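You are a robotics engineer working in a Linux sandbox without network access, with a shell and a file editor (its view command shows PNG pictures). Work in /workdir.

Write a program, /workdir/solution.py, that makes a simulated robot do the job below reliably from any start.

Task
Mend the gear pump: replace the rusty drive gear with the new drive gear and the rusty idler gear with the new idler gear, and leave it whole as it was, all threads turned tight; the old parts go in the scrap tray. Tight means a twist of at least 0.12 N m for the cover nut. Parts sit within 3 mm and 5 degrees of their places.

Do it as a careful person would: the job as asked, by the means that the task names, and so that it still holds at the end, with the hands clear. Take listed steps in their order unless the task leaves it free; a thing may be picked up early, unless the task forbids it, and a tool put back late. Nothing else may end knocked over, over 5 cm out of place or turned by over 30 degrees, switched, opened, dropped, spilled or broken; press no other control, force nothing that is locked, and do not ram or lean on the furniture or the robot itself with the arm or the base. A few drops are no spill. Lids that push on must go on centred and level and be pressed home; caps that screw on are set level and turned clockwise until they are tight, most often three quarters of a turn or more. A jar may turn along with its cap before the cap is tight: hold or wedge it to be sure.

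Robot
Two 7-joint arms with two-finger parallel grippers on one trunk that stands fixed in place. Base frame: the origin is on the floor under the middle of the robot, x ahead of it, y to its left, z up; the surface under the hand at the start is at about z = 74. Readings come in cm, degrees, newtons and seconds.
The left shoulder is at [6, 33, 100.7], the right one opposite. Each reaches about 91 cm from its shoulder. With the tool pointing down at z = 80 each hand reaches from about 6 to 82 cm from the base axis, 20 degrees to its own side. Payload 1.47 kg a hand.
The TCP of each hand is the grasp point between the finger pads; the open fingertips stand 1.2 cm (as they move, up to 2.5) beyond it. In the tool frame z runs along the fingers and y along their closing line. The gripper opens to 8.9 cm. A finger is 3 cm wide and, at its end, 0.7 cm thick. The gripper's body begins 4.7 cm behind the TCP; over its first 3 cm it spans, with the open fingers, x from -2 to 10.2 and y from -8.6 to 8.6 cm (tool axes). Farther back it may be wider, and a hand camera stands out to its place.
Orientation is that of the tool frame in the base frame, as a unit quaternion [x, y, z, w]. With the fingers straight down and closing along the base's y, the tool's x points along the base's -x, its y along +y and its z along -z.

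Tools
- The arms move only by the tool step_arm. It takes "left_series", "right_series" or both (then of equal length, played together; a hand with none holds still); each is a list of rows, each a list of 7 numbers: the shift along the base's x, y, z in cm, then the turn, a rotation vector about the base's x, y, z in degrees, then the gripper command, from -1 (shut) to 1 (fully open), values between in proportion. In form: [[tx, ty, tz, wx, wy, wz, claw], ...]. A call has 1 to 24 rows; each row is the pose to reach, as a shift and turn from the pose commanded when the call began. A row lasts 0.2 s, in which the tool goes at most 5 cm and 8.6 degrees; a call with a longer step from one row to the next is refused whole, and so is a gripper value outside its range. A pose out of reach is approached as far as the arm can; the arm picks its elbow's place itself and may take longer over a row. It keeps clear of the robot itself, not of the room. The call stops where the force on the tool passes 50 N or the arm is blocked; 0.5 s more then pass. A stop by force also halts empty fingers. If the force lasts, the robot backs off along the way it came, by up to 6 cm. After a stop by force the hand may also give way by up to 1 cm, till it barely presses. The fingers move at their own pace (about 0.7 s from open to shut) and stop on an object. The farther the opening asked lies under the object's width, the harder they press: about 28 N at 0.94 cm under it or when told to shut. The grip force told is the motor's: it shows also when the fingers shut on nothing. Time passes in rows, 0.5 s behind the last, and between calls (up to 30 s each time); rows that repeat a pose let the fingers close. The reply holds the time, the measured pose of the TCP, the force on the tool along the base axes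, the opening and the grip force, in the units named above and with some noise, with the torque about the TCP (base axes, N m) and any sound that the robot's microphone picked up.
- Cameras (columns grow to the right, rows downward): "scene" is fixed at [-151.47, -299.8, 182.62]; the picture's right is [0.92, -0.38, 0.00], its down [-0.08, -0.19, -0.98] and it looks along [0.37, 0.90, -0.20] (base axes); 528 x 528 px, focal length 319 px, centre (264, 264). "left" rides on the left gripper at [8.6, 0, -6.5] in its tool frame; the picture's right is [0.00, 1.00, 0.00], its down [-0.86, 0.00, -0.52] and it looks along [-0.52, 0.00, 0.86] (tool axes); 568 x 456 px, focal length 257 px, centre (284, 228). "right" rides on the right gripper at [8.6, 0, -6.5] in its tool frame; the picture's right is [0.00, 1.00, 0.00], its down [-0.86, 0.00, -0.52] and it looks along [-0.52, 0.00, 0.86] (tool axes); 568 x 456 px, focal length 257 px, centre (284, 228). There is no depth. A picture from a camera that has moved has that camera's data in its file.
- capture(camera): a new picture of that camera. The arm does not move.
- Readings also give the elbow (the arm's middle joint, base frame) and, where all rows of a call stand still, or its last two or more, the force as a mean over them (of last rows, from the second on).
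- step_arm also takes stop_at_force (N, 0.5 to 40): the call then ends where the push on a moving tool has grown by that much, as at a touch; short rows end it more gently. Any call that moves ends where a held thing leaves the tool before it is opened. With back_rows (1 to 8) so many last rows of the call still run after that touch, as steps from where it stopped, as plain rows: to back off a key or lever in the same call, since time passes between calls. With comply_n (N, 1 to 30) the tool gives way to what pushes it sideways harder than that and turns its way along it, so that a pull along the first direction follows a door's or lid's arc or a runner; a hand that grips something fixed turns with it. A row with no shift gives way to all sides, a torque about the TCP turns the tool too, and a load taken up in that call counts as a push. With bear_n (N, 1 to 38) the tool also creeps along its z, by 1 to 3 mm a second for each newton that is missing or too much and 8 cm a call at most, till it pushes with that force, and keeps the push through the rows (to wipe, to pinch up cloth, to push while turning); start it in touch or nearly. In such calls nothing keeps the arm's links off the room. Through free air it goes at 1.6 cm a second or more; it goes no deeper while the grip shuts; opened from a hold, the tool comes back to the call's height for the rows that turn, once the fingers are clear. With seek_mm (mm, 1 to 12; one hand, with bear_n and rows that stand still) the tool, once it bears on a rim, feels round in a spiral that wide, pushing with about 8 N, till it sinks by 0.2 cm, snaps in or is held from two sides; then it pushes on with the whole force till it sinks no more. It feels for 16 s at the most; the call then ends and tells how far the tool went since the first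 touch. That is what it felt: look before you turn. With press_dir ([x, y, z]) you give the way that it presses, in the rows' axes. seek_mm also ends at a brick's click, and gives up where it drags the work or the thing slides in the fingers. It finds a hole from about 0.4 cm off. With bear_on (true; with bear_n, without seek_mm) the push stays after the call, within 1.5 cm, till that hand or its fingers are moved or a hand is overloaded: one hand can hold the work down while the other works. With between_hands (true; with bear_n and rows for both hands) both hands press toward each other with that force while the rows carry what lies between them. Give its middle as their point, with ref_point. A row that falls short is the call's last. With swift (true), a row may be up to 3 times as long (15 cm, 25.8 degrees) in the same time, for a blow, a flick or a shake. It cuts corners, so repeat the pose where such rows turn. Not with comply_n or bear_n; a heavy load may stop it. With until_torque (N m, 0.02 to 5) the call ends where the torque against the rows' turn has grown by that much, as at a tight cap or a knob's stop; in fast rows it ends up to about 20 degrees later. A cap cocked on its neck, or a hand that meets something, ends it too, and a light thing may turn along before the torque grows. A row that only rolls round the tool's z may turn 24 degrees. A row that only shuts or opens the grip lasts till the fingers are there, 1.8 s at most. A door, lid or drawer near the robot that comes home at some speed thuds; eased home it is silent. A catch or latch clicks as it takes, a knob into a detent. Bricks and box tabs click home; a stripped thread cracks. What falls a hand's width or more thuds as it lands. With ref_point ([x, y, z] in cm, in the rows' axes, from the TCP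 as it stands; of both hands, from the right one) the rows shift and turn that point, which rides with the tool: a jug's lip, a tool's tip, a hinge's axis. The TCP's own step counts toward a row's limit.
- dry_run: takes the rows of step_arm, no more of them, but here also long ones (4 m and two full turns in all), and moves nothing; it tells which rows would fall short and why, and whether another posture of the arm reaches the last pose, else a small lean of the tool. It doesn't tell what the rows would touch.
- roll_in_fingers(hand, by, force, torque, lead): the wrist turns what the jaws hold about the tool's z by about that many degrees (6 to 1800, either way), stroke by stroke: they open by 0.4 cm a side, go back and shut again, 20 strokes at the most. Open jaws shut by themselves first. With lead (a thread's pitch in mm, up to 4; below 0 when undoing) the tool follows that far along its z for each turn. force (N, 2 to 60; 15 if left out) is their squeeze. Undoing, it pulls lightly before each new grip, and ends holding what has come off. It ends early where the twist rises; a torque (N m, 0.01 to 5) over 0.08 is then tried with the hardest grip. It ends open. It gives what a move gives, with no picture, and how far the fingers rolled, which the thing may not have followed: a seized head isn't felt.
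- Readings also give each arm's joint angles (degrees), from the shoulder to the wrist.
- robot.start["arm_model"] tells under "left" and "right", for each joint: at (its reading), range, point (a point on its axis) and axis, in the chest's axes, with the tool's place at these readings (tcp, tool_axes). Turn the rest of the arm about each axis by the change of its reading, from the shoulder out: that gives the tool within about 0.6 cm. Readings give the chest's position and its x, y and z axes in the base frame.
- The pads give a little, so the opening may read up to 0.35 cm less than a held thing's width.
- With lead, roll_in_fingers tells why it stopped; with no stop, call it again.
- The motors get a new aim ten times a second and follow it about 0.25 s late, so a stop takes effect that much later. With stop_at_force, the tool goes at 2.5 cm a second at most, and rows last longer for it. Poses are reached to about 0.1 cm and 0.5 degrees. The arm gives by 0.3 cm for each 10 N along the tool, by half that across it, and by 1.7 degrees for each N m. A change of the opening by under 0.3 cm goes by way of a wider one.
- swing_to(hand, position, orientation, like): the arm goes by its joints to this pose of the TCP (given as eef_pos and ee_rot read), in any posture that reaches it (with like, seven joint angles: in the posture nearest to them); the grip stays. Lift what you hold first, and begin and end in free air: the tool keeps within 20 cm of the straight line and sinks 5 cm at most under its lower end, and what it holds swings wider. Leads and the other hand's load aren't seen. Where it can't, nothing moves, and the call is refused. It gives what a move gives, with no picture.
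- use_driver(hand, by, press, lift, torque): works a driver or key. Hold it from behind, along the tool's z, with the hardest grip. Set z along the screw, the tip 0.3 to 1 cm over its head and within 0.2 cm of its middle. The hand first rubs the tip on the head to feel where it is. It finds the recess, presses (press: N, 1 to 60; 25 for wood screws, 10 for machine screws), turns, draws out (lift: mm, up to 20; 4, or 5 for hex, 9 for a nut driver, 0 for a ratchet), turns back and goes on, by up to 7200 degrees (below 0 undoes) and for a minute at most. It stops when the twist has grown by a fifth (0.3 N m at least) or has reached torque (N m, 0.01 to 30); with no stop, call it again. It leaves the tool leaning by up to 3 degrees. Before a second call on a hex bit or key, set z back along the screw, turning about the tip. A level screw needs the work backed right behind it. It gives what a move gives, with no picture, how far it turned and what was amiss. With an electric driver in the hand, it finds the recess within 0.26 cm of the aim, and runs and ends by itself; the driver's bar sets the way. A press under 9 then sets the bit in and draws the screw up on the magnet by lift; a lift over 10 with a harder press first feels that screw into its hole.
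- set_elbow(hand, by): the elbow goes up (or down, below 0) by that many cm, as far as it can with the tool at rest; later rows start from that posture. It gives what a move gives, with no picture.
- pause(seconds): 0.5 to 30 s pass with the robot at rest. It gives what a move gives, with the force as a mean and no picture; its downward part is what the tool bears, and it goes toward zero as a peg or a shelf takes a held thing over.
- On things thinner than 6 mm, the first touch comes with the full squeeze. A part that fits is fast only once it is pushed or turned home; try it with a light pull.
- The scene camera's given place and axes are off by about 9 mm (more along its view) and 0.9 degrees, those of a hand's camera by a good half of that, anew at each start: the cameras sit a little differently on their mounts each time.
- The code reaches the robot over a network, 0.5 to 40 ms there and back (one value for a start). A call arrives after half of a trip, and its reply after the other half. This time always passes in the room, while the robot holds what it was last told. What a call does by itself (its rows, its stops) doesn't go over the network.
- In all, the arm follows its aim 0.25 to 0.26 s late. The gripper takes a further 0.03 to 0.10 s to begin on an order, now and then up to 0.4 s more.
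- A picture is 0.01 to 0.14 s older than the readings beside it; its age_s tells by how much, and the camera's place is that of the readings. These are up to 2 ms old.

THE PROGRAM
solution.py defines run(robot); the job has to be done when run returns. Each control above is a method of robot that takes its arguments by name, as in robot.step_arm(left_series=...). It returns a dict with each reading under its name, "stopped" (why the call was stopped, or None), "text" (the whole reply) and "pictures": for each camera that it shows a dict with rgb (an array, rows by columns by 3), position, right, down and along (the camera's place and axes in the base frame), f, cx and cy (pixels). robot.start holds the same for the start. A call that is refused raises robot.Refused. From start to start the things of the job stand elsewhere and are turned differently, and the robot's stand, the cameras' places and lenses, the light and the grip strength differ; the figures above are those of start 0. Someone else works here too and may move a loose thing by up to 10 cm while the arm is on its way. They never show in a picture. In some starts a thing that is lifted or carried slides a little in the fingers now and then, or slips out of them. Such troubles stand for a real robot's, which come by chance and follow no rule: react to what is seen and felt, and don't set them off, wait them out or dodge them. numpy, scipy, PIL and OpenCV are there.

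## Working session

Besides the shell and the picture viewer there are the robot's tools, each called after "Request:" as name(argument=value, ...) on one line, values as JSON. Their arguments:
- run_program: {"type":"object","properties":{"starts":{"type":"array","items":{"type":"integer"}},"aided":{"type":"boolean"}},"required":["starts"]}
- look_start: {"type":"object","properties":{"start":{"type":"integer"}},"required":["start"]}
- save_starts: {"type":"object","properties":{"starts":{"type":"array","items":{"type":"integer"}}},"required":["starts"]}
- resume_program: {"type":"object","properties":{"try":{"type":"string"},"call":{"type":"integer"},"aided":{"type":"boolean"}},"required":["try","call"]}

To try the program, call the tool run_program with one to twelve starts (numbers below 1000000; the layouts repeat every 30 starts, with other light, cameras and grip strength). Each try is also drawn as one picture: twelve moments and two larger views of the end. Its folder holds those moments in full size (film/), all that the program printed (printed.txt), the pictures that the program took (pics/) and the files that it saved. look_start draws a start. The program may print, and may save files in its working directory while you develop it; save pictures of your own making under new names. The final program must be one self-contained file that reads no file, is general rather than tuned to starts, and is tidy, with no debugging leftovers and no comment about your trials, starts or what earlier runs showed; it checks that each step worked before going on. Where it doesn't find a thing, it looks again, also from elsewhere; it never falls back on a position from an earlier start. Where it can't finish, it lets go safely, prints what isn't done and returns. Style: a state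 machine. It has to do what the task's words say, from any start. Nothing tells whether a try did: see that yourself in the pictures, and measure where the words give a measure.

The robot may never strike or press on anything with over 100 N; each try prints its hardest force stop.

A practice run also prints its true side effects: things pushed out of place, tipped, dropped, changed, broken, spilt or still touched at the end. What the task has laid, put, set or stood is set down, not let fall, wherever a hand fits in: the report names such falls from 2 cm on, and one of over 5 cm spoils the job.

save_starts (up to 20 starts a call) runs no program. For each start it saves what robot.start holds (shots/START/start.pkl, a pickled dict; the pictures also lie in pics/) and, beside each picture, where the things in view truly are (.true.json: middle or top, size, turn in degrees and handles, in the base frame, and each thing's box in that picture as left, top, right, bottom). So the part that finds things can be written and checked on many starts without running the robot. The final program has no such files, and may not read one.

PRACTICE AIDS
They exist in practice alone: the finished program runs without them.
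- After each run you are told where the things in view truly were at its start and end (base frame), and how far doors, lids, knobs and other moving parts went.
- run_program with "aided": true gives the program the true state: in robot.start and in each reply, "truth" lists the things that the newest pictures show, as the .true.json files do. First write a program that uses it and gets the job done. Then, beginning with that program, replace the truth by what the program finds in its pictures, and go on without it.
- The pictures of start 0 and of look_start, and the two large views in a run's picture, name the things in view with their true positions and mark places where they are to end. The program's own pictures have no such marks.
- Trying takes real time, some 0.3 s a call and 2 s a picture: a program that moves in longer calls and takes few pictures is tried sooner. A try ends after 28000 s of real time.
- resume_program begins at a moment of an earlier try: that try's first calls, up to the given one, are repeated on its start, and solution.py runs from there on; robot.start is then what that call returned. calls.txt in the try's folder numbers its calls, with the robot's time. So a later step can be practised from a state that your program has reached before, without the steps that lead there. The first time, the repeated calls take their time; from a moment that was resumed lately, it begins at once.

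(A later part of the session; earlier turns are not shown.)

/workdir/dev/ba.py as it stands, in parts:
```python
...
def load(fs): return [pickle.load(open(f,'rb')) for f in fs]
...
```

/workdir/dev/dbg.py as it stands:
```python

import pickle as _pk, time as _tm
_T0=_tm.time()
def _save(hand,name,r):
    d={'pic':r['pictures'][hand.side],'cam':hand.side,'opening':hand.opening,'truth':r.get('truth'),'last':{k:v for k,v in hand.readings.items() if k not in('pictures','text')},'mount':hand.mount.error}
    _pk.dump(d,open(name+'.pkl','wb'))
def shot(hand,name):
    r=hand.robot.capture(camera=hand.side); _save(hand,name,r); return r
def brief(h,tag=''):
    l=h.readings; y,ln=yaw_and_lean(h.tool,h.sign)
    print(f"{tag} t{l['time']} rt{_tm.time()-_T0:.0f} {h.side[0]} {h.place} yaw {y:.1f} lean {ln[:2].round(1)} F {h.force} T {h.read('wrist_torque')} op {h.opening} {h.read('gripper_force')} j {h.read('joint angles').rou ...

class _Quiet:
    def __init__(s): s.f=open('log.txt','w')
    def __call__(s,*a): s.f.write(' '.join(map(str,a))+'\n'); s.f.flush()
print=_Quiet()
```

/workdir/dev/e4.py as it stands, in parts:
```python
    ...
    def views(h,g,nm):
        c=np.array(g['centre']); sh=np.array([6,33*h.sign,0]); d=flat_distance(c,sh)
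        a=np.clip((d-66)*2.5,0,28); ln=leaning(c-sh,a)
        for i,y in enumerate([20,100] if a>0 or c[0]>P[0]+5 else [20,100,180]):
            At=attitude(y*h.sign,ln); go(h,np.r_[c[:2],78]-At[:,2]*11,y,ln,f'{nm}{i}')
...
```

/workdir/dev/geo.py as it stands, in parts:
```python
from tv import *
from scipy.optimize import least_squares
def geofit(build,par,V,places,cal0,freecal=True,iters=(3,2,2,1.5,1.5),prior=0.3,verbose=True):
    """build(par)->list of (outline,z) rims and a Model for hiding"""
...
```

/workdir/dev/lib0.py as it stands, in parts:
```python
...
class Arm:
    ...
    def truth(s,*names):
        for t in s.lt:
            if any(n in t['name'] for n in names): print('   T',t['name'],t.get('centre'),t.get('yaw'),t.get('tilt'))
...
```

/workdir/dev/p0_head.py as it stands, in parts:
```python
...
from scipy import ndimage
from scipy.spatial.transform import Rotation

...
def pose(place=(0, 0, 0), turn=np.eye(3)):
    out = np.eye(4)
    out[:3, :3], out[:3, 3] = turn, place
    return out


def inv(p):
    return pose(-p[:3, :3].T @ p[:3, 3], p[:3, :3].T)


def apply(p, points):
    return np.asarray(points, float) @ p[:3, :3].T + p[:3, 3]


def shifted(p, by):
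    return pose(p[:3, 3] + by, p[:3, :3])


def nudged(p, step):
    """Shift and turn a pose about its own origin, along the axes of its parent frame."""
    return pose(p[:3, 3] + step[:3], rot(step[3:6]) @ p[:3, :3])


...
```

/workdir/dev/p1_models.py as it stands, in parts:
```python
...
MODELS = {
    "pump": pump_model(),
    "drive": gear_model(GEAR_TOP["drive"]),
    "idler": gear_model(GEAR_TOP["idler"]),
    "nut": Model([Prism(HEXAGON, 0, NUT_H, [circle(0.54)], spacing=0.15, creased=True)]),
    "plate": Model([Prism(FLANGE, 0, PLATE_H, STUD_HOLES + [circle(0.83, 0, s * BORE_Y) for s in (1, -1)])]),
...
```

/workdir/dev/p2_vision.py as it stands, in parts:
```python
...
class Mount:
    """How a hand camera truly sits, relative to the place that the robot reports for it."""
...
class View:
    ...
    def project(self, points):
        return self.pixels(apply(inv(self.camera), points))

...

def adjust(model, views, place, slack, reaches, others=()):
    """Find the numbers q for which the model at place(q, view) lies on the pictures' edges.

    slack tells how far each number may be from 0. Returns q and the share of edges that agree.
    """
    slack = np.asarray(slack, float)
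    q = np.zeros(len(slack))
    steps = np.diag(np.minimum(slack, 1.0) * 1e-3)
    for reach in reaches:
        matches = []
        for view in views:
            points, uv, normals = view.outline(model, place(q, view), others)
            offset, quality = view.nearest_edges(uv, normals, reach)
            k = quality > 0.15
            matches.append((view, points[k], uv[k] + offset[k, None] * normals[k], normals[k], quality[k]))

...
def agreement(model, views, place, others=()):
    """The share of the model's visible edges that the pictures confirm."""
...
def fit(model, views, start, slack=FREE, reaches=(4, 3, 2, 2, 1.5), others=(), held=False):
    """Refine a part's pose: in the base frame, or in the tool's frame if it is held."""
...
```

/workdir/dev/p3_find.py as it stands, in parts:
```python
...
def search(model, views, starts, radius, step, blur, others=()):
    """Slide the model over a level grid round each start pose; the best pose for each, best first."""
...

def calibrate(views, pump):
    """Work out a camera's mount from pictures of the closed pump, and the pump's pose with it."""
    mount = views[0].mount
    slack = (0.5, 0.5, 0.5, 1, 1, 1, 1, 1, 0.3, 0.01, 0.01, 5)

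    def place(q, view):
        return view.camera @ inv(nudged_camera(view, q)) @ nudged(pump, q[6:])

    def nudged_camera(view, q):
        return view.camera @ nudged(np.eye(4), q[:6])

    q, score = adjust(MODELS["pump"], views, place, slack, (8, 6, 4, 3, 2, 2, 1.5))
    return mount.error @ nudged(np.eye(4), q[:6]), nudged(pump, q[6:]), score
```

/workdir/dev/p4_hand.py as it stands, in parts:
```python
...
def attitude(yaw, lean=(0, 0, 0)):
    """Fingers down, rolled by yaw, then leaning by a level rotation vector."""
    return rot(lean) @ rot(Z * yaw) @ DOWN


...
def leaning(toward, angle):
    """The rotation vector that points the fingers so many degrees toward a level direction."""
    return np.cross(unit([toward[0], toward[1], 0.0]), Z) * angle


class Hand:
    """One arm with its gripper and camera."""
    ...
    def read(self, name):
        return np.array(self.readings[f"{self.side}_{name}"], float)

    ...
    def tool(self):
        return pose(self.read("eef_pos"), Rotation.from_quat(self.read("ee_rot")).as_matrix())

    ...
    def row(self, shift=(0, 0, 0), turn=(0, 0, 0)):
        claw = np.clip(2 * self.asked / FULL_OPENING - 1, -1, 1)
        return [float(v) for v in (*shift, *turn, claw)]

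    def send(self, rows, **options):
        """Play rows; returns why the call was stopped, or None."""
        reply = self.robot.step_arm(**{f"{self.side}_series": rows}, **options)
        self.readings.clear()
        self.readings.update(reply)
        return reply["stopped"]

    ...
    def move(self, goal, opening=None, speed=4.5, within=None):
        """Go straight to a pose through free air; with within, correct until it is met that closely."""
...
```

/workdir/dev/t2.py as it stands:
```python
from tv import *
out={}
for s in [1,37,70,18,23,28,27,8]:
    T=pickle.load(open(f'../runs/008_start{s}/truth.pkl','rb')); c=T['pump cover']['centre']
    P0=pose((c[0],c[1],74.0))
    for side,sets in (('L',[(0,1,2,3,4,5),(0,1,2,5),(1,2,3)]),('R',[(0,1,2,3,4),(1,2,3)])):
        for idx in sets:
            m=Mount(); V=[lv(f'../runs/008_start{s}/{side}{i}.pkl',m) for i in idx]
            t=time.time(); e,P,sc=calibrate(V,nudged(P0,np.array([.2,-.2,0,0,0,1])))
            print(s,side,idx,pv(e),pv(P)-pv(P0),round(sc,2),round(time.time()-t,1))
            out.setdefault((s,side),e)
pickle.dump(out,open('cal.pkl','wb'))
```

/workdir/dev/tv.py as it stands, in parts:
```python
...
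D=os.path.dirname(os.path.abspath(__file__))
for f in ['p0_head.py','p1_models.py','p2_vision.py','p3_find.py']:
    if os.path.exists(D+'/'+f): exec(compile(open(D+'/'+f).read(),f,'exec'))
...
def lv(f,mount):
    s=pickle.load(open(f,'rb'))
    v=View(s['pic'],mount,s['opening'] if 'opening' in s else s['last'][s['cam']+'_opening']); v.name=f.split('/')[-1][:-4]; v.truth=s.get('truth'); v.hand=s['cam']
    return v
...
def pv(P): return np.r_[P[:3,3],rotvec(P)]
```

```bash
cd /workdir/dev; python3 - <<'E'
s=open('p3_find.py').read()
i=s.index('def calibrate')
s=s[:i]+'''def calibrate(views, pump):
    """Work out a camera's mount from pictures of the closed pump; returns the pump's pose and the agreement."""
    model, mount = MODELS["pump"], views[0].mount
    slack = np.array([0.5, 0.5, 0.8, 1, 1, 1, 1, 1, 0.3, 0.01, 0.01, 5])
    corners = np.array([(x, y, z) for x in (-3, 3) for y in (-7, 7) for z in (0, 8)], float)
    mount.error = np.eye(4)

    def place(q, view):
        return view.camera @ inv(view.camera @ nudged(np.eye(4), q[:6])) @ nudged(pump, q[6:])

    seen = []
    for view in views:
        starts = search(model, [view], [shifted(pump, Z * z) for z in (-1.2, -0.6, 0, 0.6, 1.2)], 2.0, 0.2, 2.0)
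        looks, _ = max((fit(model, [view], p, reaches=(6, 4, 3, 2, 2)) for p in starts[:3]), key=lambda f: f[1])
        seen.append(view.project(apply(looks, corners)))

    def misses(q):
        return np.r_[np.ravel([v.project(apply(place(q, v), corners)) - uv for v, uv in zip(views, seen)]), q / slack]

    first = least_squares(misses, np.zeros(12), loss="cauchy").x
    q, score = adjust(model, views, place, slack, (4, 3, 2, 2, 1.5, 1.5), first=first)
    mount.error = nudged(np.eye(4), q[:6])
    return nudged(pump, q[6:]), score
'''
open('p3_find.py','w').write(s)
s=open('p2_vision.py').read()
s=s.replace("def adjust(model, views, place, slack, reaches, others=()):","def adjust(model, views, place, slack, reaches, others=(), first=0.0):").replace("q = np.zeros(len(slack))\n","q = np.zeros(len(slack)) + first\n")
open('p2_vision.py','w').write(s)
s=open('p0_head.py').read()
s=s.replace("from scipy.spatial","from scipy.optimize import least_squares\nfrom scipy.spatial")
open('p0_head.py','w').write(s)
E
sed -i 's/e,P,sc=calibrate(V,nudged(P0,np.array(\[.2,-.2,0,0,0,1\])))/P,sc=calibrate(V,nudged(P0,np.array([.2,-.2,0,0,0,1]))); e=m.error/' t2.py; python3 t2.py
```

```text
1 L (0, 1, 2, 3, 4, 5) [-0.247  0.226 -0.023  0.438 -0.231  0.111] [0.016 0.029 0.028 0.    0.    0.142] 0.7 1.5
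1 L (0, 1, 2, 5) [-0.218  0.233 -0.021  0.445 -0.319  0.241] [ 0.015  0.033  0.039 -0.     0.    -0.05 ] 0.7 1.0
1 L (1, 2, 3) [-0.238  0.155 -0.     0.333 -0.197 -0.045] [ 0.02   0.016 -0.035  0.    -0.     0.315] 0.72 0.7
1 R (0, 1, 2, 3, 4) [ 0.191  0.368  0.162 -0.252 -0.439  0.676] [ 0.104 -0.037 -0.04   0.001 -0.001 -0.263] 0.71 1.3
1 R (1, 2, 3) [ 0.07   0.333  0.165 -0.334 -0.035  0.142] [ 0.024  0.04  -0.05   0.    -0.001  0.39 ] 0.72 0.7
37 L (0, 1, 2, 3, 4, 5) [-0.517 -0.075  0.31   0.714  0.253 -0.952] [-0.084  0.033  0.149 -0.001  0.001  0.706] 0.61 1.4
37 L (0, 1, 2, 5) [-0.419 -0.107  0.302  0.656 -0.03  -0.582] [-0.09   0.026  0.135 -0.     0.     0.211] 0.64 1.0
37 L (1, 2, 3) [-0.354 -0.218  0.291  0.539 -0.37  -0.055] [-0.036  0.009  0.086  0.     0.    -0.503] 0.67 0.7
37 R (0, 1, 2, 3, 4) [-0.228 -0.135  1.369  0.351 -0.413 -0.53 ] [-0.005  0.003 -0.341  0.    -0.     0.12 ] 0.61 1.1
37 R (1, 2, 3) [-0.158  0.045  0.939  0.188 -0.842 -0.266] [-0.028  0.072  0.116  0.     0.001  0.134] 0.66 0.6
70 L (0, 1, 2, 3, 4, 5) [ 0.345 -0.176  0.708 -0.046  0.317 -0.637] [ 0.01   0.041  0.015  0.001 -0.001  0.428] 0.73 1.1
70 L (0, 1, 2, 5) [ 0.326 -0.16   0.719  0.005  0.386 -0.728] [ 0.009  0.04   0.019  0.001 -0.     0.548] 0.75 0.8
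70 L (1, 2, 3) [ 0.408 -0.184  0.573 -0.273  0.074 -0.179] [ 0.002  0.052  0.11  -0.    -0.    -0.05 ] 0.74 0.6
70 R (0, 1, 2, 3, 4) [ 0.302  0.354  1.112  0.009 -0.782  0.207] [ 0.056  0.08  -0.042  0.001 -0.001  0.071] 0.7 1.1
70 R (1, 2, 3) [ 0.201  0.367  1.005 -0.089 -0.426 -0.465] [ 0.038  0.092  0.056  0.001 -0.     0.912] 0.73 0.7
18 L (0, 1, 2, 3, 4, 5) [-0.112 -0.632 -0.971  0.615  0.085 -0.661] [-0.02  -0.017 -0.043 -0.    -0.     0.283] 0.7 1.5
18 L (0, 1, 2, 5) [-0.033 -0.635 -0.944  0.651 -0.155 -0.205] [-0.022 -0.03  -0.061  0.    -0.    -0.237] 0.71 1.0
18 L (1, 2, 3) [-0.033 -0.689 -1.011  0.357 -0.142 -0.158] [-0.029 -0.03   0.008 -0.    -0.    -0.398] 0.72 0.7
18 R (0, 1, 2, 3, 4) [-0.104  0.416  1.029  0.137  0.092  0.143] [-0.061 -0.044 -0.21   0.    -0.     0.012] 0.74 1.3
18 R (1, 2, 3) [-0.118  0.504  0.866  0.103  0.141  0.029] [-0.063 -0.044 -0.01  -0.     0.     0.145] 0.75 0.7
23 L (0, 1, 2, 3, 4, 5) [-0.511 -0.016  0.826  0.332 -0.223 -0.158] [ 0.024  0.056 -0.16   0.001  0.    -0.353] 0.63 1.5
23 L (0, 1, 2, 5) [-0.685  0.01   0.877  0.435  0.26  -0.645] [ 0.03   0.058 -0.19   0.001  0.     0.319] 0.65 1.0
23 L (1, 2, 3) [-0.556  0.106  0.648  0.163 -0.252  0.111] [-0.03   0.086  0.056  0.     0.    -0.46 ] 0.71 0.7
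23 R (0, 1, 2, 3, 4) [-0.512 -0.548  0.234 -0.118 -0.32  -0.61 ] [-0.036  0.124 -0.827 -0.     0.001  0.554] 0.61 1.3
23 R (1, 2, 3) [-0.421 -0.122 -0.439 -0.059 -0.611 -0.122] [-0.022  0.12  -0.03   0.     0.001 -0.047] 0.72 0.7
28 L (0, 1, 2, 3, 4, 5) [ 0.079  0.516  0.855  0.136  0.068 -0.056] [ 0.013  0.036  0.021 -0.     0.     0.123] 0.68 1.5
28 L (0, 1, 2, 5) [ 0.104  0.516  0.872  0.142 -0.037  0.143] [ 0.014  0.035  0.019 -0.     0.    -0.134] 0.69 1.0
28 L (1, 2, 3) [ 0.117  0.427  0.813 -0.061  0.023 -0.078] [0.034 0.028 0.015 0.    0.    0.129] 0.71 0.7
28 R (0, 1, 2, 3, 4) [-0.299 -0.629 -0.083  0.312 -0.055  0.295] [ 0.043  0.074 -0.086  0.001  0.     0.162] 0.68 1.3
28 R (1, 2, 3) [-0.364 -0.594 -0.251  0.171  0.093  0.269] [0.037 0.078 0.079 0.    0.    0.286] 0.71 0.7
27 L (0, 1, 2, 3, 4, 5) [ 0.137 -0.016 -0.155  0.388 -0.513  0.078] [ 0.022 -0.017 -0.033  0.    -0.    -0.116] 0.73 1.5
27 L (0, 1, 2, 5) [ 0.118 -0.011 -0.148  0.387 -0.44  -0.013] [ 0.02  -0.01  -0.023 -0.    -0.    -0.005] 0.74 1.0
27 L (1, 2, 3) [ 0.088 -0.045 -0.239  0.239 -0.277 -0.365] [ 0.025 -0.025 -0.011 -0.    -0.     0.365] 0.74 0.7
27 R (0, 1, 2, 3, 4) [-0.408  0.094  0.929  0.633  0.345  0.396] [ 0.204 -0.042 -0.027 -0.    -0.    -0.196] 0.77 1.3
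27 R (1, 2, 3) [-0.409  0.156  0.849  0.664  0.348  0.436] [ 0.209 -0.041  0.074 -0.    -0.    -0.241] 0.8 0.8
8 L (0, 1, 2, 3, 4, 5) [-0.133 -0.159 -0.801 -0.165 -0.049 -0.156] [ 0.027  0.023 -0.107  0.    -0.     0.049] 0.71 1.5
8 L (0, 1, 2, 5) [-0.161 -0.172 -0.785 -0.168 -0.007 -0.144] [ 0.034  0.019 -0.124  0.    -0.     0.072] 0.72 1.0
8 L (1, 2, 3) [-0.109 -0.216 -0.92  -0.385 -0.128  0.063] [ 0.034  0.002 -0.048  0.    -0.    -0.206] 0.72 0.7
8 R (0, 1, 2, 3, 4) [ 0.065  0.028  0.484  0.345 -0.488  0.218] [ 0.054  0.021  0.001  0.001 -0.001 -0.038] 0.73 1.3
8 R (1, 2, 3) [-0.007  0.044  0.447  0.326 -0.25  -0.165] [ 0.036  0.037  0.048  0.    -0.     0.459] 0.74 0.7
```

```bash
cd /workdir/dev; cat > t3.py <<'E'
from tv import *
for s,side in [(37,'L'),(37,'R'),(23,'L'),(23,'R'),(27,'R'),(1,'L'),(18,'R')]:
    T=pickle.load(open(f'../runs/008_start{s}/truth.pkl','rb')); c=T['pump cover']['centre']
    P0=pose((c[0],c[1],74.0))
    m=Mount(); V=[lv(f,m) for f in sorted(glob.glob(f'../runs/008_start{s}/{side}[0-9].pkl'))]
    P,sc=calibrate(V,P0); print(s,side,pv(m.error),pv(P)-pv(P0),sc,V[0].focal,V[0].centre)
    for v in V:
        a=agreement(MODELS['pump'],[v],lambda v:P)
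        Q,b=fit(MODELS['pump'],[v],P)
        pic=pickle.load(open(f'../runs/008_start{s}/{v.name}.pkl','rb'))
        l=pic['last']; tool=pose(l[v.hand+'_eef_pos'],Rotation.from_quat(l[v.hand+'_ee_rot']).as_matrix())
        print('   ',v.name,round(a,2),round(b,2),pv(Q)-pv(P),pic['pic'].get('age_s'),'moved',pv(inv(tool)@v.tool),np.round(l[v.hand+'_joint angles']))
E
python3 t3.py
```

```text
37 L [-0.518 -0.079  0.307  0.701  0.258 -0.956] [-0.084  0.033  0.149 -0.001  0.001  0.708] 0.6084884160696946 256.6 [283.5 227.5]
    L0 0.55 0.73 [ 0.032  0.081 -0.266  0.136  0.256 -0.058] 0.11 moved [ 0.037 -0.005  0.125 -0.106  0.109  0.098] [  47.   30.  -16.   84.    8.   67. -140.]
    L1 0.68 0.71 [ 0.005  0.01  -0.076 -0.251  0.057  0.004] 0.079 moved [ 0.003  0.06   0.031 -0.1    0.007  0.089] [ 58.  31. -31.  84.  17.  69. -60.]
    L2 0.7 0.71 [-0.002 -0.01   0.018 -0.015  0.011 -0.052] 0.091 moved [-0.042  0.015 -0.016 -0.013 -0.103  0.045] [ 68.  37. -46.  84.  27.  71.  19.]
    L3 0.47 0.68 [ 0.002 -0.088 -0.18   0.644  0.23  -0.59 ] 0.097 moved [-0.051  0.005  0.018  0.06  -0.005  0.09 ] [ 75.  42. -58.  83.  36.  75.  89.]
    L4 0.61 0.62 [ 0.035  0.036  0.016  0.195 -0.125 -0.063] 0.078 moved [-0.021  0.006  0.01  -0.053 -0.015 -0.029] [ 52.  68. -33.  24.  15. 104.  14.]
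    L5 0.64 0.65 [-0.034 -0.03   0.028 -0.083  0.055  0.004] 0.081 moved [ 0.009  0.022 -0.005  0.059  0.095  0.018] [ 85.   8. -41. 126. -23.  32. -88.]
37 R [-0.226 -0.129  1.376  0.371 -0.416 -0.544] [-0.006  0.004 -0.343  0.    -0.     0.135] 0.6116216932946518 256.6 [283.5 227.5]
    R0 0.44 0.71 [ 0.015 -0.137  0.011  0.209 -0.074 -0.086] 0.106 moved [-0.038 -0.018  0.136 -0.021  0.044  0.045] [ 137.  -29. -106.  103.  -30.   71. -126.]
    R1 0.5 0.74 [-0.065  0.136  0.06   0.114  0.262  0.164] 0.102 moved [ 0.011  0.021  0.043  0.008  0.102 -0.1  ] [ 166.  -40. -118.   88.  -37.   74. -112.]
    R2 0.69 0.75 [-0.011 -0.005 -0.047  0.416  0.158 -0.053] 0.08 moved [-0.076  0.023  0.068  0.184  0.016 -0.013] [ 167.  -38. -120.   90.  -34.   72.  -33.]
    R3 0.69 0.72 [ 0.034  0.038  0.063  0.206 -0.011  0.015] 0.081 moved [-0.043  0.07   0.063 -0.015 -0.129 -0.002] [ 168.  -37. -122.   90.  -32.   71.   41.]
    R4 0.7 0.71 [-0.031 -0.009  0.083  0.071 -0.358 -0.042] 0.1 moved [-0.062 -0.054  0.05   0.008  0.081  0.009] [109. -52. -80. 139. -69.  45. -79.]
23 L [-0.511 -0.013  0.826  0.336 -0.226 -0.148] [ 0.025  0.056 -0.158  0.001  0.    -0.36 ] 0.6253407406983689 256.6 [283.5 227.5]
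    L0 0.72 0.76 [ 0.022 -0.046  0.026 -0.205 -0.134  0.218] 0.111 moved [-0.008  0.058  0.064 -0.119  0.087 -0.044] [  58.   12.  -32.  111.    7.   59. -147.]
    L1 0.41 0.71 [-0.096 -0.073 -0.033 -0.102  0.038  0.358] 0.108 moved [-0.049  0.034 -0.005 -0.05  -0.125  0.006] [ 67.  13. -41. 111.  10.  60. -63.]
    L2 0.73 0.74 [0.003 0.    0.011 0.179 0.118 0.128] 0.105 moved [-0.019 -0.007 -0.023  0.131 -0.083  0.055] [ 78.  16. -54. 111.  15.  60.  18.]
    L3 0.55 0.73 [-0.086  0.104 -0.22   0.536  0.426 -0.265] 0.11 moved [ 0.035 -0.003  0.006  0.093  0.004  0.033] [ 88.  22. -67. 110.  23.  63.  87.]
    L4 0.66 0.7 [-0.021  0.023  0.038  0.152  0.147  0.184] 0.114 moved [-0.033 -0.037 -0.    -0.107 -0.122  0.064] [ 72.  36. -40.  86.   6.  77.   3.]
    L5 0.65 0.68 [-0.051  0.009  0.076  0.396 -0.385 -0.029] 0.112 moved [-0.05   0.03  -0.003 -0.135 -0.007  0.065] [ 76. -15. -38. 145. -46.  35. -76.]
23 R [-0.512 -0.548  0.235 -0.117 -0.32  -0.61 ] [-0.036  0.124 -0.827 -0.     0.001  0.552] 0.6135305281769595 256.6 [283.5 227.5]
    R0 0.41 0.73 [-0.021 -0.219  0.084  0.504 -0.076 -0.165] 0.121 moved [0.041 0.082 0.072 0.036 0.177 0.02 ] [  86.   21.  -63.  104.   20.   67. -148.]
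    R1 0.76 0.76 [-0.003 -0.008  0.059  0.135 -0.085  0.048] 0.116 moved [ 0.066  0.076  0.076 -0.017  0.027 -0.052] [  80.   39.  -53.   84.   32.   73. -141.]
    R2 0.68 0.75 [-0.047  0.017 -0.21   0.379  0.227 -0.047] 0.113 moved [ 0.036 -0.008  0.065  0.086  0.128  0.002] [ 86.  47. -66.  82.  43.  78. -67.]
    R3 0.73 0.74 [-0.014 -0.006 -0.025  0.072  0.024 -0.168] 0.132 moved [-0.047 -0.067  0.019  0.119 -0.1    0.08 ] [ 89.  54. -76.  82.  52.  84.   4.]
    R4 0.5 0.73 [ 0.037  0.21  -0.042 -0.113 -0.355  0.025] 0.107 moved [0.075 0.041 0.095 0.028 0.026 0.067] [ 148.   16. -106.  140.   40.   24. -140.]
27 R [-0.409  0.094  0.929  0.634  0.346  0.396] [ 0.204 -0.042 -0.028 -0.    -0.    -0.195] 0.7749040579080675 256.6 [283.5 227.5]
    R0 0.72 0.73 [ 0.012  0.039 -0.031  0.233  0.05   0.074] 0.037 moved [-0.084 -0.033  0.041  0.065  0.021 -0.116] [ 160.  -37. -118.   87.  -33.   76. -120.]
    R1 0.8 0.81 [ 0.    -0.018  0.012 -0.11  -0.038 -0.004] 0.021 moved [-0.088 -0.004  0.073  0.127  0.061 -0.059] [ 176.  -65.  -98.   67.  -64.   93. -104.]
    R2 0.79 0.79 [-0.002  0.002  0.002 -0.055 -0.001 -0.027] 0.024 moved [-0.095 -0.003  0.063  0.017  0.04  -0.051] [176. -71. -89.  66. -73.  99. -94.]
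    R3 0.8 0.8 [ 0.007 -0.001 -0.003  0.013 -0.04  -0.009] 0.027 moved [-0.068 -0.     0.061 -0.086 -0.052  0.005] [175. -68. -93.  66. -68.  96. -85.]
    R4 0.75 0.75 [-0.045 -0.034  0.099  0.163 -0.316  0.175] 0.035 moved [-0.098  0.009  0.033  0.075 -0.108 -0.037] [138. -71. -84. 119. -85.  64. -69.]
1 L [-0.248  0.222 -0.023  0.429 -0.227  0.101] [0.016 0.029 0.027 0.    0.    0.154] 0.6995985255928062 256.6 [283.5 227.5]
    L0 0.72 0.72 [-0.013  0.016 -0.02  -0.025  0.128 -0.07 ] 0.044 moved [-0.02  -0.02  -0.025 -0.074 -0.049  0.092] [  36.   22.  -25.   97.   10.   63. -162.]
    L1 0.72 0.75 [ 0.02   0.001 -0.029 -0.026 -0.006  0.025] 0.05 moved [ 0.012  0.004  0.002  0.066 -0.095  0.119] [ 47.  26. -39.  95.  18.  65. -82.]
    L2 0.72 0.74 [-0.013 -0.003 -0.021  0.177 -0.025 -0.099] 0.037 moved [ 0.004  0.038 -0.004  0.04  -0.076  0.031] [ 57.  30. -52.  95.  26.  67.  -2.]
    L3 0.67 0.75 [-0.116 -0.006 -0.276  0.65   0.283 -0.469] 0.044 moved [-0.036  0.033  0.008  0.124  0.106  0.164] [ 66.  39. -67.  95.  37.  72.  66.]
    L4 0.7 0.71 [ 0.002  0.018 -0.018  0.183 -0.052 -0.094] 0.023 moved [ 0.029  0.03  -0.025  0.08  -0.037 -0.033] [ 60.  44. -47.  78.  12.  77. -13.]
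    L5 0.68 0.69 [-0.021  0.     0.073  0.01  -0.436 -0.024] 0.045 moved [-0.023  0.01   0.001 -0.026 -0.102 -0.006] [  61.   -7.  -43.  142.  -32.   22. -105.]
18 R [-0.104  0.416  1.028  0.136  0.093  0.144] [-0.061 -0.044 -0.209  0.    -0.     0.011] 0.7401594672886576 256.6 [283.5 227.5]
    R0 0.69 0.73 [ 0.017 -0.023 -0.008  0.197 -0.059  0.059] 0.046 moved [ 0.027 -0.009  0.07   0.132 -0.012 -0.138] [  82.   18.  -58.  104.   17.   67. -147.]
    R1 0.76 0.76 [ 0.003 -0.024  0.042 -0.041 -0.103  0.055] 0.04 moved [ 0.023 -0.015  0.014  0.096 -0.055 -0.198] [  77.   37.  -48.   84.   28.   72. -140.]
    R2 0.73 0.78 [ 0.027  0.035 -0.092  0.223 -0.39   0.122] 0.036 moved [-0.024 -0.004  0.012 -0.034 -0.133 -0.061] [ 83.  43. -60.  82.  38.  76. -64.]
    R3 0.78 0.79 [-0.01  -0.03   0.006 -0.148  0.064  0.009] 0.042 moved [-0.072  0.104  0.043 -0.021 -0.027 -0.175] [ 88.  51. -72.  82.  49.  81.   6.]
    R4 0.73 0.75 [-0.016 -0.003  0.053  0.019 -0.285  0.033] 0.029 moved [ 0.023 -0.038  0.05   0.081 -0.035 -0.065] [ 154.   12. -112.  141.   34.   21. -136.]
```

```bash
cd /workdir/dev; python3 - <<'E'
import pickle,pprint
st=pickle.load(open('../shots/0/start.pkl','rb'))
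pprint.pprint(st['arm_model'],width=200)
for s in range(0,30):
    st=pickle.load(open(f'../shots/{s}/start.pkl','rb'))
    print(s,st['left_eef_pos'],st['left_joint angles'],st['right_eef_pos'],st['right_joint angles'],st['left_elbow'])
E
for s in 37 23 18 27; do grep " r \[" ../runs/008_start$s/log.txt | cut -c1-60,130-; done
```

```text
{'left': {'at': [60.28, -23.6, -21.49, 114.22, -8.44, 87.92, -139.22],
          'axis': [[0.0, 0.0, -1.0], [0.8685, 0.4957, 0.0], [0.1985, -0.3477, -0.9163], [0.6417, 0.7528, -0.1467], [-0.757, 0.6524, 0.0362], [0.6528, 0.7575, 0.0001], [-0.0001, 0.0, 1.0]],
          'point': [[6.0, 33.0, 0.0], [6.0, 33.0, 0.0], [0.18, 43.19, 26.85], [4.07, 40.25, 28.8], [30.95, 18.59, 35.23], [30.95, 18.59, 35.23], [36.71, 13.63, 25.53]],
          'range': [[-175.0, 175.0], [-116.0, 118.0], [-175.0, 175.0], [-3.0, 181.0], [-175.0, 175.0], [-95.0, 178.0], [-175.0, 175.0]],
          'slides': [False, False, False, False, False, False, False],
          'tcp': [36.71, 13.63, 10.55],
          'tool_axes': [[-1.0, -0.0004, -0.0001], [-0.0004, 1.0, 0.0], [0.0001, 0.0, -1.0]]},
 'right': {'at': [57.61, -26.46, -20.32, 118.89, -8.92, 86.17, -140.15],
           'axis': [[0.0, 0.0, 1.0], [-0.8444, 0.5357, 0.0], [-0.2387, -0.3762, 0.8953], [-0.6253, 0.7649, 0.1547], [0.7658, 0.6396, -0.0667], [-0.641, 0.7675, -0.0001], [0.0001, 0.0, -1.0]],
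           'point': [[6.0, -33.0, 0.0], [6.0, -33.0, 0.0], [-0.99, -44.02, 26.23], [2.91, -41.28, 28.43], [30.3, -19.97, 33.78], [30.3, -19.97, 33.78], [36.13, -15.09, 24.08]],
           'range': [[-175.0, 175.0], [-116.0, 118.0], [-175.0, 175.0], [-3.0, 181.0], [-175.0, 175.0], [-95.0, 178.0], [-175.0, 175.0]],
           'slides': [False, False, False, False, False, False, False],
           'tcp': [36.14, -15.09, 9.1],
           'tool_axes': [[-1.0, -0.0004, -0.0001], [-0.0004, 1.0, 0.0], [0.0001, 0.0, -1.0]]}}
0 [36.73, 13.65, 111.23] [60.3, -23.6, -21.5, 114.2, -8.4, 87.9, -139.2] [36.15, -15.09, 109.81] [57.6, -26.5, -20.3, 118.9, -8.9, 86.2, -140.2] [4.0, 40.49, 129.48]
1 [36.24, 28.78, 108.51] [36.7, -36.3, -19.9, 127.4, -11.6, 87.3, -158.9] [49.13, -6.48, 103.76] [8.9, 5.7, 24.0, 99.0, -2.4, 75.7, -146.7] [-4.11, 42.64, 127.24]
2 [42.57, 18.2, 105.64] [39.1, -17.1, -14.6, 119.1, -4.4, 77.5, -154.0] [41.65, -20.18, 104.47] [80.6, -32.3, -47.6, 122.6, -23.6, 81.2, -138.3] [4.0, 36.38, 130.05]
3 [41.63, 20.26, 108.0] [85.4, -34.3, -48.3, 116.6, -24.9, 87.9, -136.5] [46.94, -13.98, 104.98] [32.8, -5.5, -7.5, 109.4, -0.7, 76.1, -154.5] [8.74, 46.67, 126.76]
4 [37.48, 27.13, 111.72] [83.6, -49.9, -41.5, 117.3, -31.4, 102.3, -133.4] [38.23, -8.48, 106.98] [45.8, -14.5, -7.4, 115.0, -1.9, 79.4, -141.0] [7.22, 53.17, 122.6]
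5 [36.8, 28.06, 108.11] [79.9, -53.3, -42.0, 124.9, -32.8, 98.4, -133.8] [44.6, -12.35, 106.17] [44.9, -8.4, -15.4, 110.2, -2.3, 77.9, -149.9] [5.73, 54.33, 121.53]
6 [38.65, 25.42, 111.85] [84.5, -45.6, -43.0, 115.3, -29.8, 99.9, -134.3] [44.84, -11.4, 105.15] [37.1, -6.9, -7.5, 110.5, -0.9, 76.3, -150.2] [7.8, 51.64, 123.7]
7 [36.13, 15.07, 109.86] [61.0, -26.9, -22.8, 118.7, -10.1, 86.5, -138.8] [40.74, -21.98, 103.57] [78.3, -36.2, -46.7, 126.2, -25.8, 81.4, -138.0] [3.22, 41.63, 129.2]
8 [40.16, 22.96, 108.99] [84.1, -40.5, -45.9, 118.0, -27.9, 92.4, -135.3] [37.34, -11.81, 111.83] [54.5, -19.4, -16.3, 110.7, -5.4, 88.0, -140.8] [7.95, 49.5, 125.68]
9 [43.25, 16.49, 104.63] [39.8, -14.4, -14.0, 118.4, -3.6, 75.6, -152.9] [40.84, -21.76, 107.68] [78.3, -34.4, -44.3, 119.3, -23.3, 87.1, -139.3] [5.02, 35.48, 130.35]
10 [35.74, 15.96, 111.82] [60.8, -27.9, -22.4, 116.0, -10.3, 90.1, -139.3] [43.46, -15.96, 105.9] [85.5, -23.1, -50.6, 115.1, -17.9, 80.4, -139.7] [3.17, 42.16, 128.87]
11 [37.07, 12.57, 108.92] [53.3, -21.5, -16.0, 117.2, -5.9, 83.5, -141.0] [36.51, -14.19, 109.94] [58.1, -24.8, -20.3, 117.5, -8.4, 86.0, -139.9] [3.41, 38.5, 129.74]
12 [37.79, 10.22, 109.79] [50.7, -17.1, -12.5, 112.5, -3.7, 84.2, -140.9] [33.9, -19.58, 112.85] [63.8, -35.6, -24.7, 118.3, -14.1, 94.6, -137.9] [4.44, 36.68, 130.03]
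13 [37.83, 10.12, 111.3] [50.4, -16.5, -12.1, 109.5, -3.4, 86.7, -141.0] [40.11, -23.08, 106.37] [76.5, -37.6, -43.8, 123.1, -25.1, 86.3, -139.0] [4.93, 36.09, 130.27]
14 [43.9, 14.7, 104.24] [83.0, -18.6, -49.7, 116.1, -14.5, 76.6, -141.7] [42.95, -17.23, 102.55] [82.3, -25.0, -50.0, 121.9, -19.5, 75.6, -139.8] [9.13, 39.57, 129.4]
15 [41.87, 19.76, 103.36] [84.3, -33.4, -50.6, 123.6, -25.6, 80.1, -136.4] [44.28, -13.47, 102.25] [59.3, -10.8, -29.7, 117.8, -5.6, 71.7, -148.2] [8.69, 46.64, 127.09]
16 [37.46, 11.45, 108.03] [52.2, -19.6, -14.7, 117.3, -4.9, 81.7, -140.9] [36.09, -15.18, 110.6] [65.2, -27.8, -25.6, 117.3, -11.6, 88.1, -137.3] [3.87, 37.69, 130.14]
17 [42.89, 17.4, 106.37] [66.3, -19.7, -36.5, 116.5, -11.7, 79.8, -146.5] [37.16, -12.37, 107.51] [56.9, -21.8, -18.9, 119.4, -7.0, 81.3, -139.8] [6.59, 39.81, 129.7]
18 [37.27, 11.98, 110.51] [52.5, -20.0, -14.9, 113.5, -5.1, 85.9, -141.1] [43.7, -15.24, 103.7] [83.2, -20.2, -50.0, 117.7, -15.8, 76.1, -141.2] [3.79, 37.94, 129.9]
19 [44.02, 14.29, 103.18] [83.5, -17.7, -50.4, 117.2, -14.0, 74.8, -141.8] [41.84, -19.8, 103.4] [80.2, -31.1, -48.1, 123.9, -23.0, 79.0, -138.8] [9.55, 39.15, 129.59]
20 [39.73, 23.72, 109.07] [83.7, -42.4, -45.3, 118.7, -28.7, 93.5, -134.9] [48.21, -8.54, 102.95] [24.8, 1.7, 5.4, 104.7, -0.2, 73.6, -149.8] [8.03, 50.04, 125.1]
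21 [43.38, 16.13, 103.06] [39.7, -13.7, -13.8, 120.3, -3.4, 73.0, -152.8] [35.77, -15.92, 111.23] [62.6, -28.5, -23.8, 117.2, -11.1, 89.2, -138.4] [5.18, 35.25, 130.37]
22 [38.75, 5.67, 109.49] [36.9, -9.9, 2.7, 106.6, 0.5, 83.3, -140.5] [45.88, -30.36, 104.97] [64.1, -26.2, -49.3, 118.5, -19.8, 79.9, -158.5] [5.86, 32.73, 130.8]
23 [35.61, 16.34, 109.46] [61.2, -29.7, -23.4, 121.0, -11.4, 86.7, -138.7] [41.61, -20.27, 105.61] [80.3, -32.1, -46.8, 120.9, -23.1, 82.9, -138.7] [2.69, 42.76, 128.77]
24 [36.7, 13.65, 111.17] [60.3, -23.7, -21.6, 114.4, -8.5, 87.8, -139.2] [36.15, -15.0, 110.79] [56.4, -25.8, -19.2, 117.0, -8.3, 87.5, -140.6] [4.06, 40.49, 129.41]
25 [38.44, 7.55, 112.65] [39.6, -11.7, -1.3, 103.2, -0.3, 88.5, -141.6] [35.72, -16.07, 110.14] [64.2, -29.6, -25.2, 119.4, -12.2, 87.8, -137.6] [5.41, 33.57, 130.62]
26 [34.92, 17.71, 111.16] [62.4, -32.1, -24.1, 119.5, -12.5, 90.3, -138.4] [37.95, -9.7, 106.08] [48.0, -16.6, -10.3, 118.3, -3.0, 78.1, -141.2] [2.71, 44.01, 127.99]
27 [36.9, 13.06, 110.05] [60.8, -23.0, -21.9, 115.7, -8.4, 85.8, -138.8] [42.03, -19.45, 106.74] [81.3, -30.1, -47.0, 118.1, -21.7, 83.9, -139.1] [4.13, 40.1, 129.52]
28 [38.97, 3.82, 109.58] [37.0, -7.2, 4.1, 103.7, 0.5, 83.5, -138.9] [39.07, -24.8, 110.81] [76.4, -39.9, -41.0, 117.2, -25.0, 94.6, -139.4] [6.99, 31.77, 130.64]
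29 [40.49, 22.42, 107.04] [36.7, -24.0, -15.6, 122.4, -6.4, 80.9, -156.7] [36.47, -14.28, 109.66] [58.3, -25.1, -20.6, 118.1, -8.6, 85.6, -139.8] [0.94, 38.32, 129.43]
 t1.8 rt1 r [ 42.05 -48.28 104.74] yaw -39.8 lean [ 0.2 -0.158  118  -36   89 -130] 
R0 t29.1 rt27 r [ 55.85 -16.51  96.04] yaw -15.2 lean [-0.2 9 -106  103  -30   71 -126] 
R1 t30.4 rt29 r [56.2  -2.12 93.12] yaw -14.9 lean [ 0.2 -0.118   88  -37   74 -112] 
R2 t33.2 rt31 r [55.89 -2.66 93.1 ] yaw -94.8 lean [-0.3 -0.120   90  -34   72  -33] 
R3 t35.8 rt34 r [55.98 -2.39 93.03] yaw -170.0 lean [0.2 0. 22   90  -32   71   41] 
R4 t40.2 rt37 r [ 48.03 -11.5   91.  ] yaw -29.9 lean [ 17.42 -80 139 -69  45 -79] 
idler0 t41.8 rt40 r [ 54.63 -24.39  88.94] yaw -20.0 lean [0-52  -91  114  -55   75 -113] 
idler1 t43.4 rt41 r [ 54.53 -24.45  89.06] yaw -100.2 lean [ -37 -99 116 -42  64 -40] 
idler2 t44.8 rt43 r [ 54.64 -24.44  88.97] yaw -180.1 lean [ -24 -111  117  -27   57   29] 
 t2.0 rt1 r [ 41.99 -48.32 105.01] yaw -39.8 lean [0. 0.] F 8  -34   88 -132] 
R0 t22.9 rt20 r [51.03 -6.35 95.8 ] yaw -15.2 lean [-0.2  0.3  104   20   67 -148] 
R1 t24.3 rt21 r [50.91  7.6  93.14] yaw -14.9 lean [0.2 0.1]  84   32   73 -141] 
R2 t27.1 rt24 r [51.1   7.54 92.95] yaw -94.9 lean [-0.2  0.82  43  78 -67] 
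R3 t28.5 rt26 r [50.99  7.44 93.01] yaw -170.1 lean [-0.2 -0 82  52  84   4] 
R4 t32.9 rt29 r [42.97 -1.42 91.05] yaw -30.0 lean [ 17.3 -16 -106  140   40   24 -140] 
drive0 t35.1 rt32 r [69.62 -8.46 88.79] yaw -19.9 lean [ 3.5  -48   75   40   63 -159] 
drive1 t37.8 rt34 r [69.07 -8.59 88.98] yaw -100.3 lean [ 3.54 -59  76  50  67 -83] 
idler0 t40.6 rt37 r [ 68.44 -20.94  88.93] yaw -19.5 lean [0  47  -50   77   36   72 -169] 
idler1 t42.0 rt39 r [ 68.45 -20.94  89.01] yaw -100.3 lean [9  54 -62  76  47  77 -92] 
 t2.1 rt1 r [ 41.86 -48.06 105.09] yaw -40.0 lean [ 0.4 -0.2  119  -32   87 -134] 
R0 t20.2 rt20 r [51.12 -6.56 96.05] yaw -14.9 lean [-0.1  0.8  104   17   67 -147] 
R1 t21.6 rt22 r [50.92  7.32 92.92] yaw -15.1 lean [-0.1  0. -48   84   28   72 -140] 
R2 t24.5 rt25 r [50.99  7.73 93.02] yaw -94.9 lean [-0.3 -0.0  82  38  76 -64] 
R3 t27.0 rt28 r [50.96  7.48 92.97] yaw -170.1 lean [-0.2 -072  82  49  81   6] 
R4 t31.4 rt31 r [43.07 -1.56 91.02] yaw -29.8 lean [ 17.8 -1112  141   34   21 -136] 
drive0 t33.7 rt33 r [ 52.04 -18.6   88.93] yaw -20.0 lean [--15 -120  121  -16   53 -130] 
drive1 t37.2 rt36 r [ 52.57 -19.06  89.08] yaw -100.1 lean [ -12 -131  120  -12   52  -55] 
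drive2 t40.0 rt39 r [ 52.38 -18.95  89.04] yaw -180.1 lean [52  -11 -133  121  -10   52   24] 
idler0 t44.7 rt43 r [ 67.01 -16.09  88.98] yaw -19.6 lean [ 7  -54 -117   77  -47   77 -121] 
idler1 t46.1 rt45 r [ 67.04 -16.14  88.95] yaw -100.2 lean [  -47 -130   78  -36   72  -45] 
 t1.9 rt1 r [ 42.09 -47.48 105.19] yaw -40.2 lean [ 0.4 -0. -56  118  -33   88 -131] 
R0 t32.2 rt26 r [59.07 -8.53 95.84] yaw -15.5 lean [-0.1  0.8   87  -33   76 -120] 
R1 t33.6 rt29 r [59.17  3.26 93.38] yaw -14.6 lean [ 0.2 -0. -98   67  -64   93 -104] 
R2 t34.5 rt30 r [59.34  3.31 93.46] yaw -23.5 lean [ 0.2 -0.66 -73  99 -94] 
R3 t35.5 rt32 r [59.45  3.35 93.49] yaw -33.2 lean [ 0.4 -0.3  66 -68  96 -85] 
R4 t36.9 rt33 r [52.87 -1.41 90.91] yaw -30.2 lean [ 17.9 -1-84 119 -85  64 -69] 
drive0 t38.5 rt35 r [70.8  -2.85 87.92] yaw -19.9 lean [ 10.-74 -96  82 -88  66 -98] 
drive1 t41.2 rt38 r [70.46 -3.32 88.2 ] yaw -100.3 lean [ 104 -95  84 -89  66 -17] 
```

```bash
cd /workdir/dev; cat > e5.py <<'E'
def run(robot):
    rd=dict(robot.start); L=Hand(robot,'left',rd); R=Hand(robot,'right',rd)
    def up(r): rd.clear(); rd.update(r)
    def go(h,p,y,lean=(0,0,0),name=''):
        try: h.move(pose(p,attitude(y*h.sign,lean)))
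        except Exception as e: print('!!',name,repr(e)[:300])
        brief(h,name or '')
    for h in (L,R):
        brief(h,'start'); r=robot.set_elbow(hand=h.side,by=20); up(r); brief(h,'elbow'); print(r['text'][:200])
    go(R,[45,-45,105],100,name='park')
    P=np.array([61,8.5,74.])
    go(L,P+[0,0,19],60)
    for y in (150,60):
        go(L,P+[0,0,19],y)
        for k in range(4):
            r=robot.capture(camera='left'); p=r['pictures']['left']; print('   cam',np.round(p['position'],3),np.round(p['along'],4),p['age_s'])
            up(robot.pause(seconds=0.5))
    go(L,P+[-20,15,12],100)
    for k in range(4):
        r=robot.capture(camera='left'); p=r['pictures']['left']; print('   cam',np.round(p['position'],3),np.round(p['along'],4),p['age_s'])
        up(robot.pause(seconds=0.5))
    r=robot.set_elbow(hand='left',by=20); up(r); brief(L,'elbow')
    go(L,P+[-5,-25,15],100)
    r=robot.set_elbow(hand='left',by=20); up(r); brief(L,'elbow')
    go(L,[45,45,105],100)
    go(R,P+[-2,-8,19],100)
    r=robot.set_elbow(hand='right',by=20); up(r); brief(R,'elbow')
    go(R,P+[-2,-8,19],30)
    go(R,P+[-2,-8,19],200)
    def sw(h,T,like):
        try:
            r=robot.swing_to(hand=h.side,position=T[:3,3].tolist(),orientation=Rotation.from_matrix(T[:3,:3]).as_quat().tolist(),like=like); up(r); print(r['text'][:150].replace('\n',' '))
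        except Exception as e: print('!!',repr(e)[:300])
        brief(h,'swing')
    sw(R,pose([50,-15,100],attitude(-90)),[20,10,0,100,0,70,-70])
    sw(L,pose([50,20,100],attitude(90)),[20,10,0,100,0,70,-70])
    # hand-over trial: right leans 45 toward +y, left 45 toward -y
    C=np.array([48,-3,96.])
    go(R,C,90,leaning([0,1,0],45),'giver')
    ax=R.tool[:3,0]
    for d in (10,6,4.5,3.7):
        go(L,C+ax*d,180,leaning([0,-1,0],45),'taker perp %s'%d); 
        if d==10: L.asked=2.6; R.asked=4.1; R.send([R.row()]*2)
        print(R.place,rd['text'][:200].replace('\n',' '))
    shot(L,'h0'); shot(R,'h1')
    go(L,C+ax*10,180,leaning([0,-1,0],45))
    for d in (10,6,4.5,3.7):
        go(L,C+ax*d,265,leaning([0,-1,0],45),'taker par %s'%d)
    shot(L,'h2'); shot(R,'h3')
    go(L,C+ax*14,180,leaning([0,-1,0],45))
    go(R,C,270,leaning([0,1,0],45),'giver flipped')
    for d in (10,6,4.5,3.7):
        go(L,C+ax*d,180,leaning([0,-1,0],45),'taker perp %s'%d)
    shot(L,'h4'); shot(R,'h5')
E
cat p0_head.py p1_models.py p2_vision.py p3_find.py p4_hand.py dbg.py e5.py > ../solution.py
```

```text
(no output)
```

Request:
run_program(starts=[27], aided=true)

```text
start 27: the program ran to its end; ended at 74 s after 64 calls; force stops 0; side effects: none; picture: runs/009_start27/film.png
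truly, at the start (base frame, cm): new drive gear middle [74.8, -1.1, 78.7], turned 127.0 degrees; new idler gear middle [73.8, 16.8, 77.4], turned 47.0 degrees; wear plate middle [61.0, 8.5, 80.9], turned -90.0 degrees; pump cover middle [61.0, 8.5, 82.4], turned -90.0 degrees; cover nut middle [61.0, 14.3, 83.7], turned -90.0 degrees; cover nut middle [61.0, 2.7, 83.7], turned -90.0 degrees; rusty drive gear middle [61.0, 10.3, 80.3], turned -90.0 degrees; scrap top [50.0, -17.5, 74.4], turned -90.0 degrees; scrap tray middle [50.0, -17.5, 75.7], turned -90.0 degrees
truly, at the end (base frame, cm): new idler gear middle [73.8, 16.8, 77.4], turned 47.0 degrees; wear plate middle [61.0, 8.5, 80.9], turned -90.0 degrees; pump cover middle [61.0, 8.5, 82.4], turned -90.0 degrees; cover nut middle [61.0, 14.3, 83.7], turned -90.0 degrees; cover nut middle [61.0, 2.7, 83.7], turned -90.0 degrees; rusty drive gear middle [61.0, 10.3, 80.3], turned -90.0 degrees; scrap top [50.0, -17.5, 74.4], turned -90.0 degrees; scrap tray middle [50.0, -17.5, 75.7], turned -90.0 degrees
```

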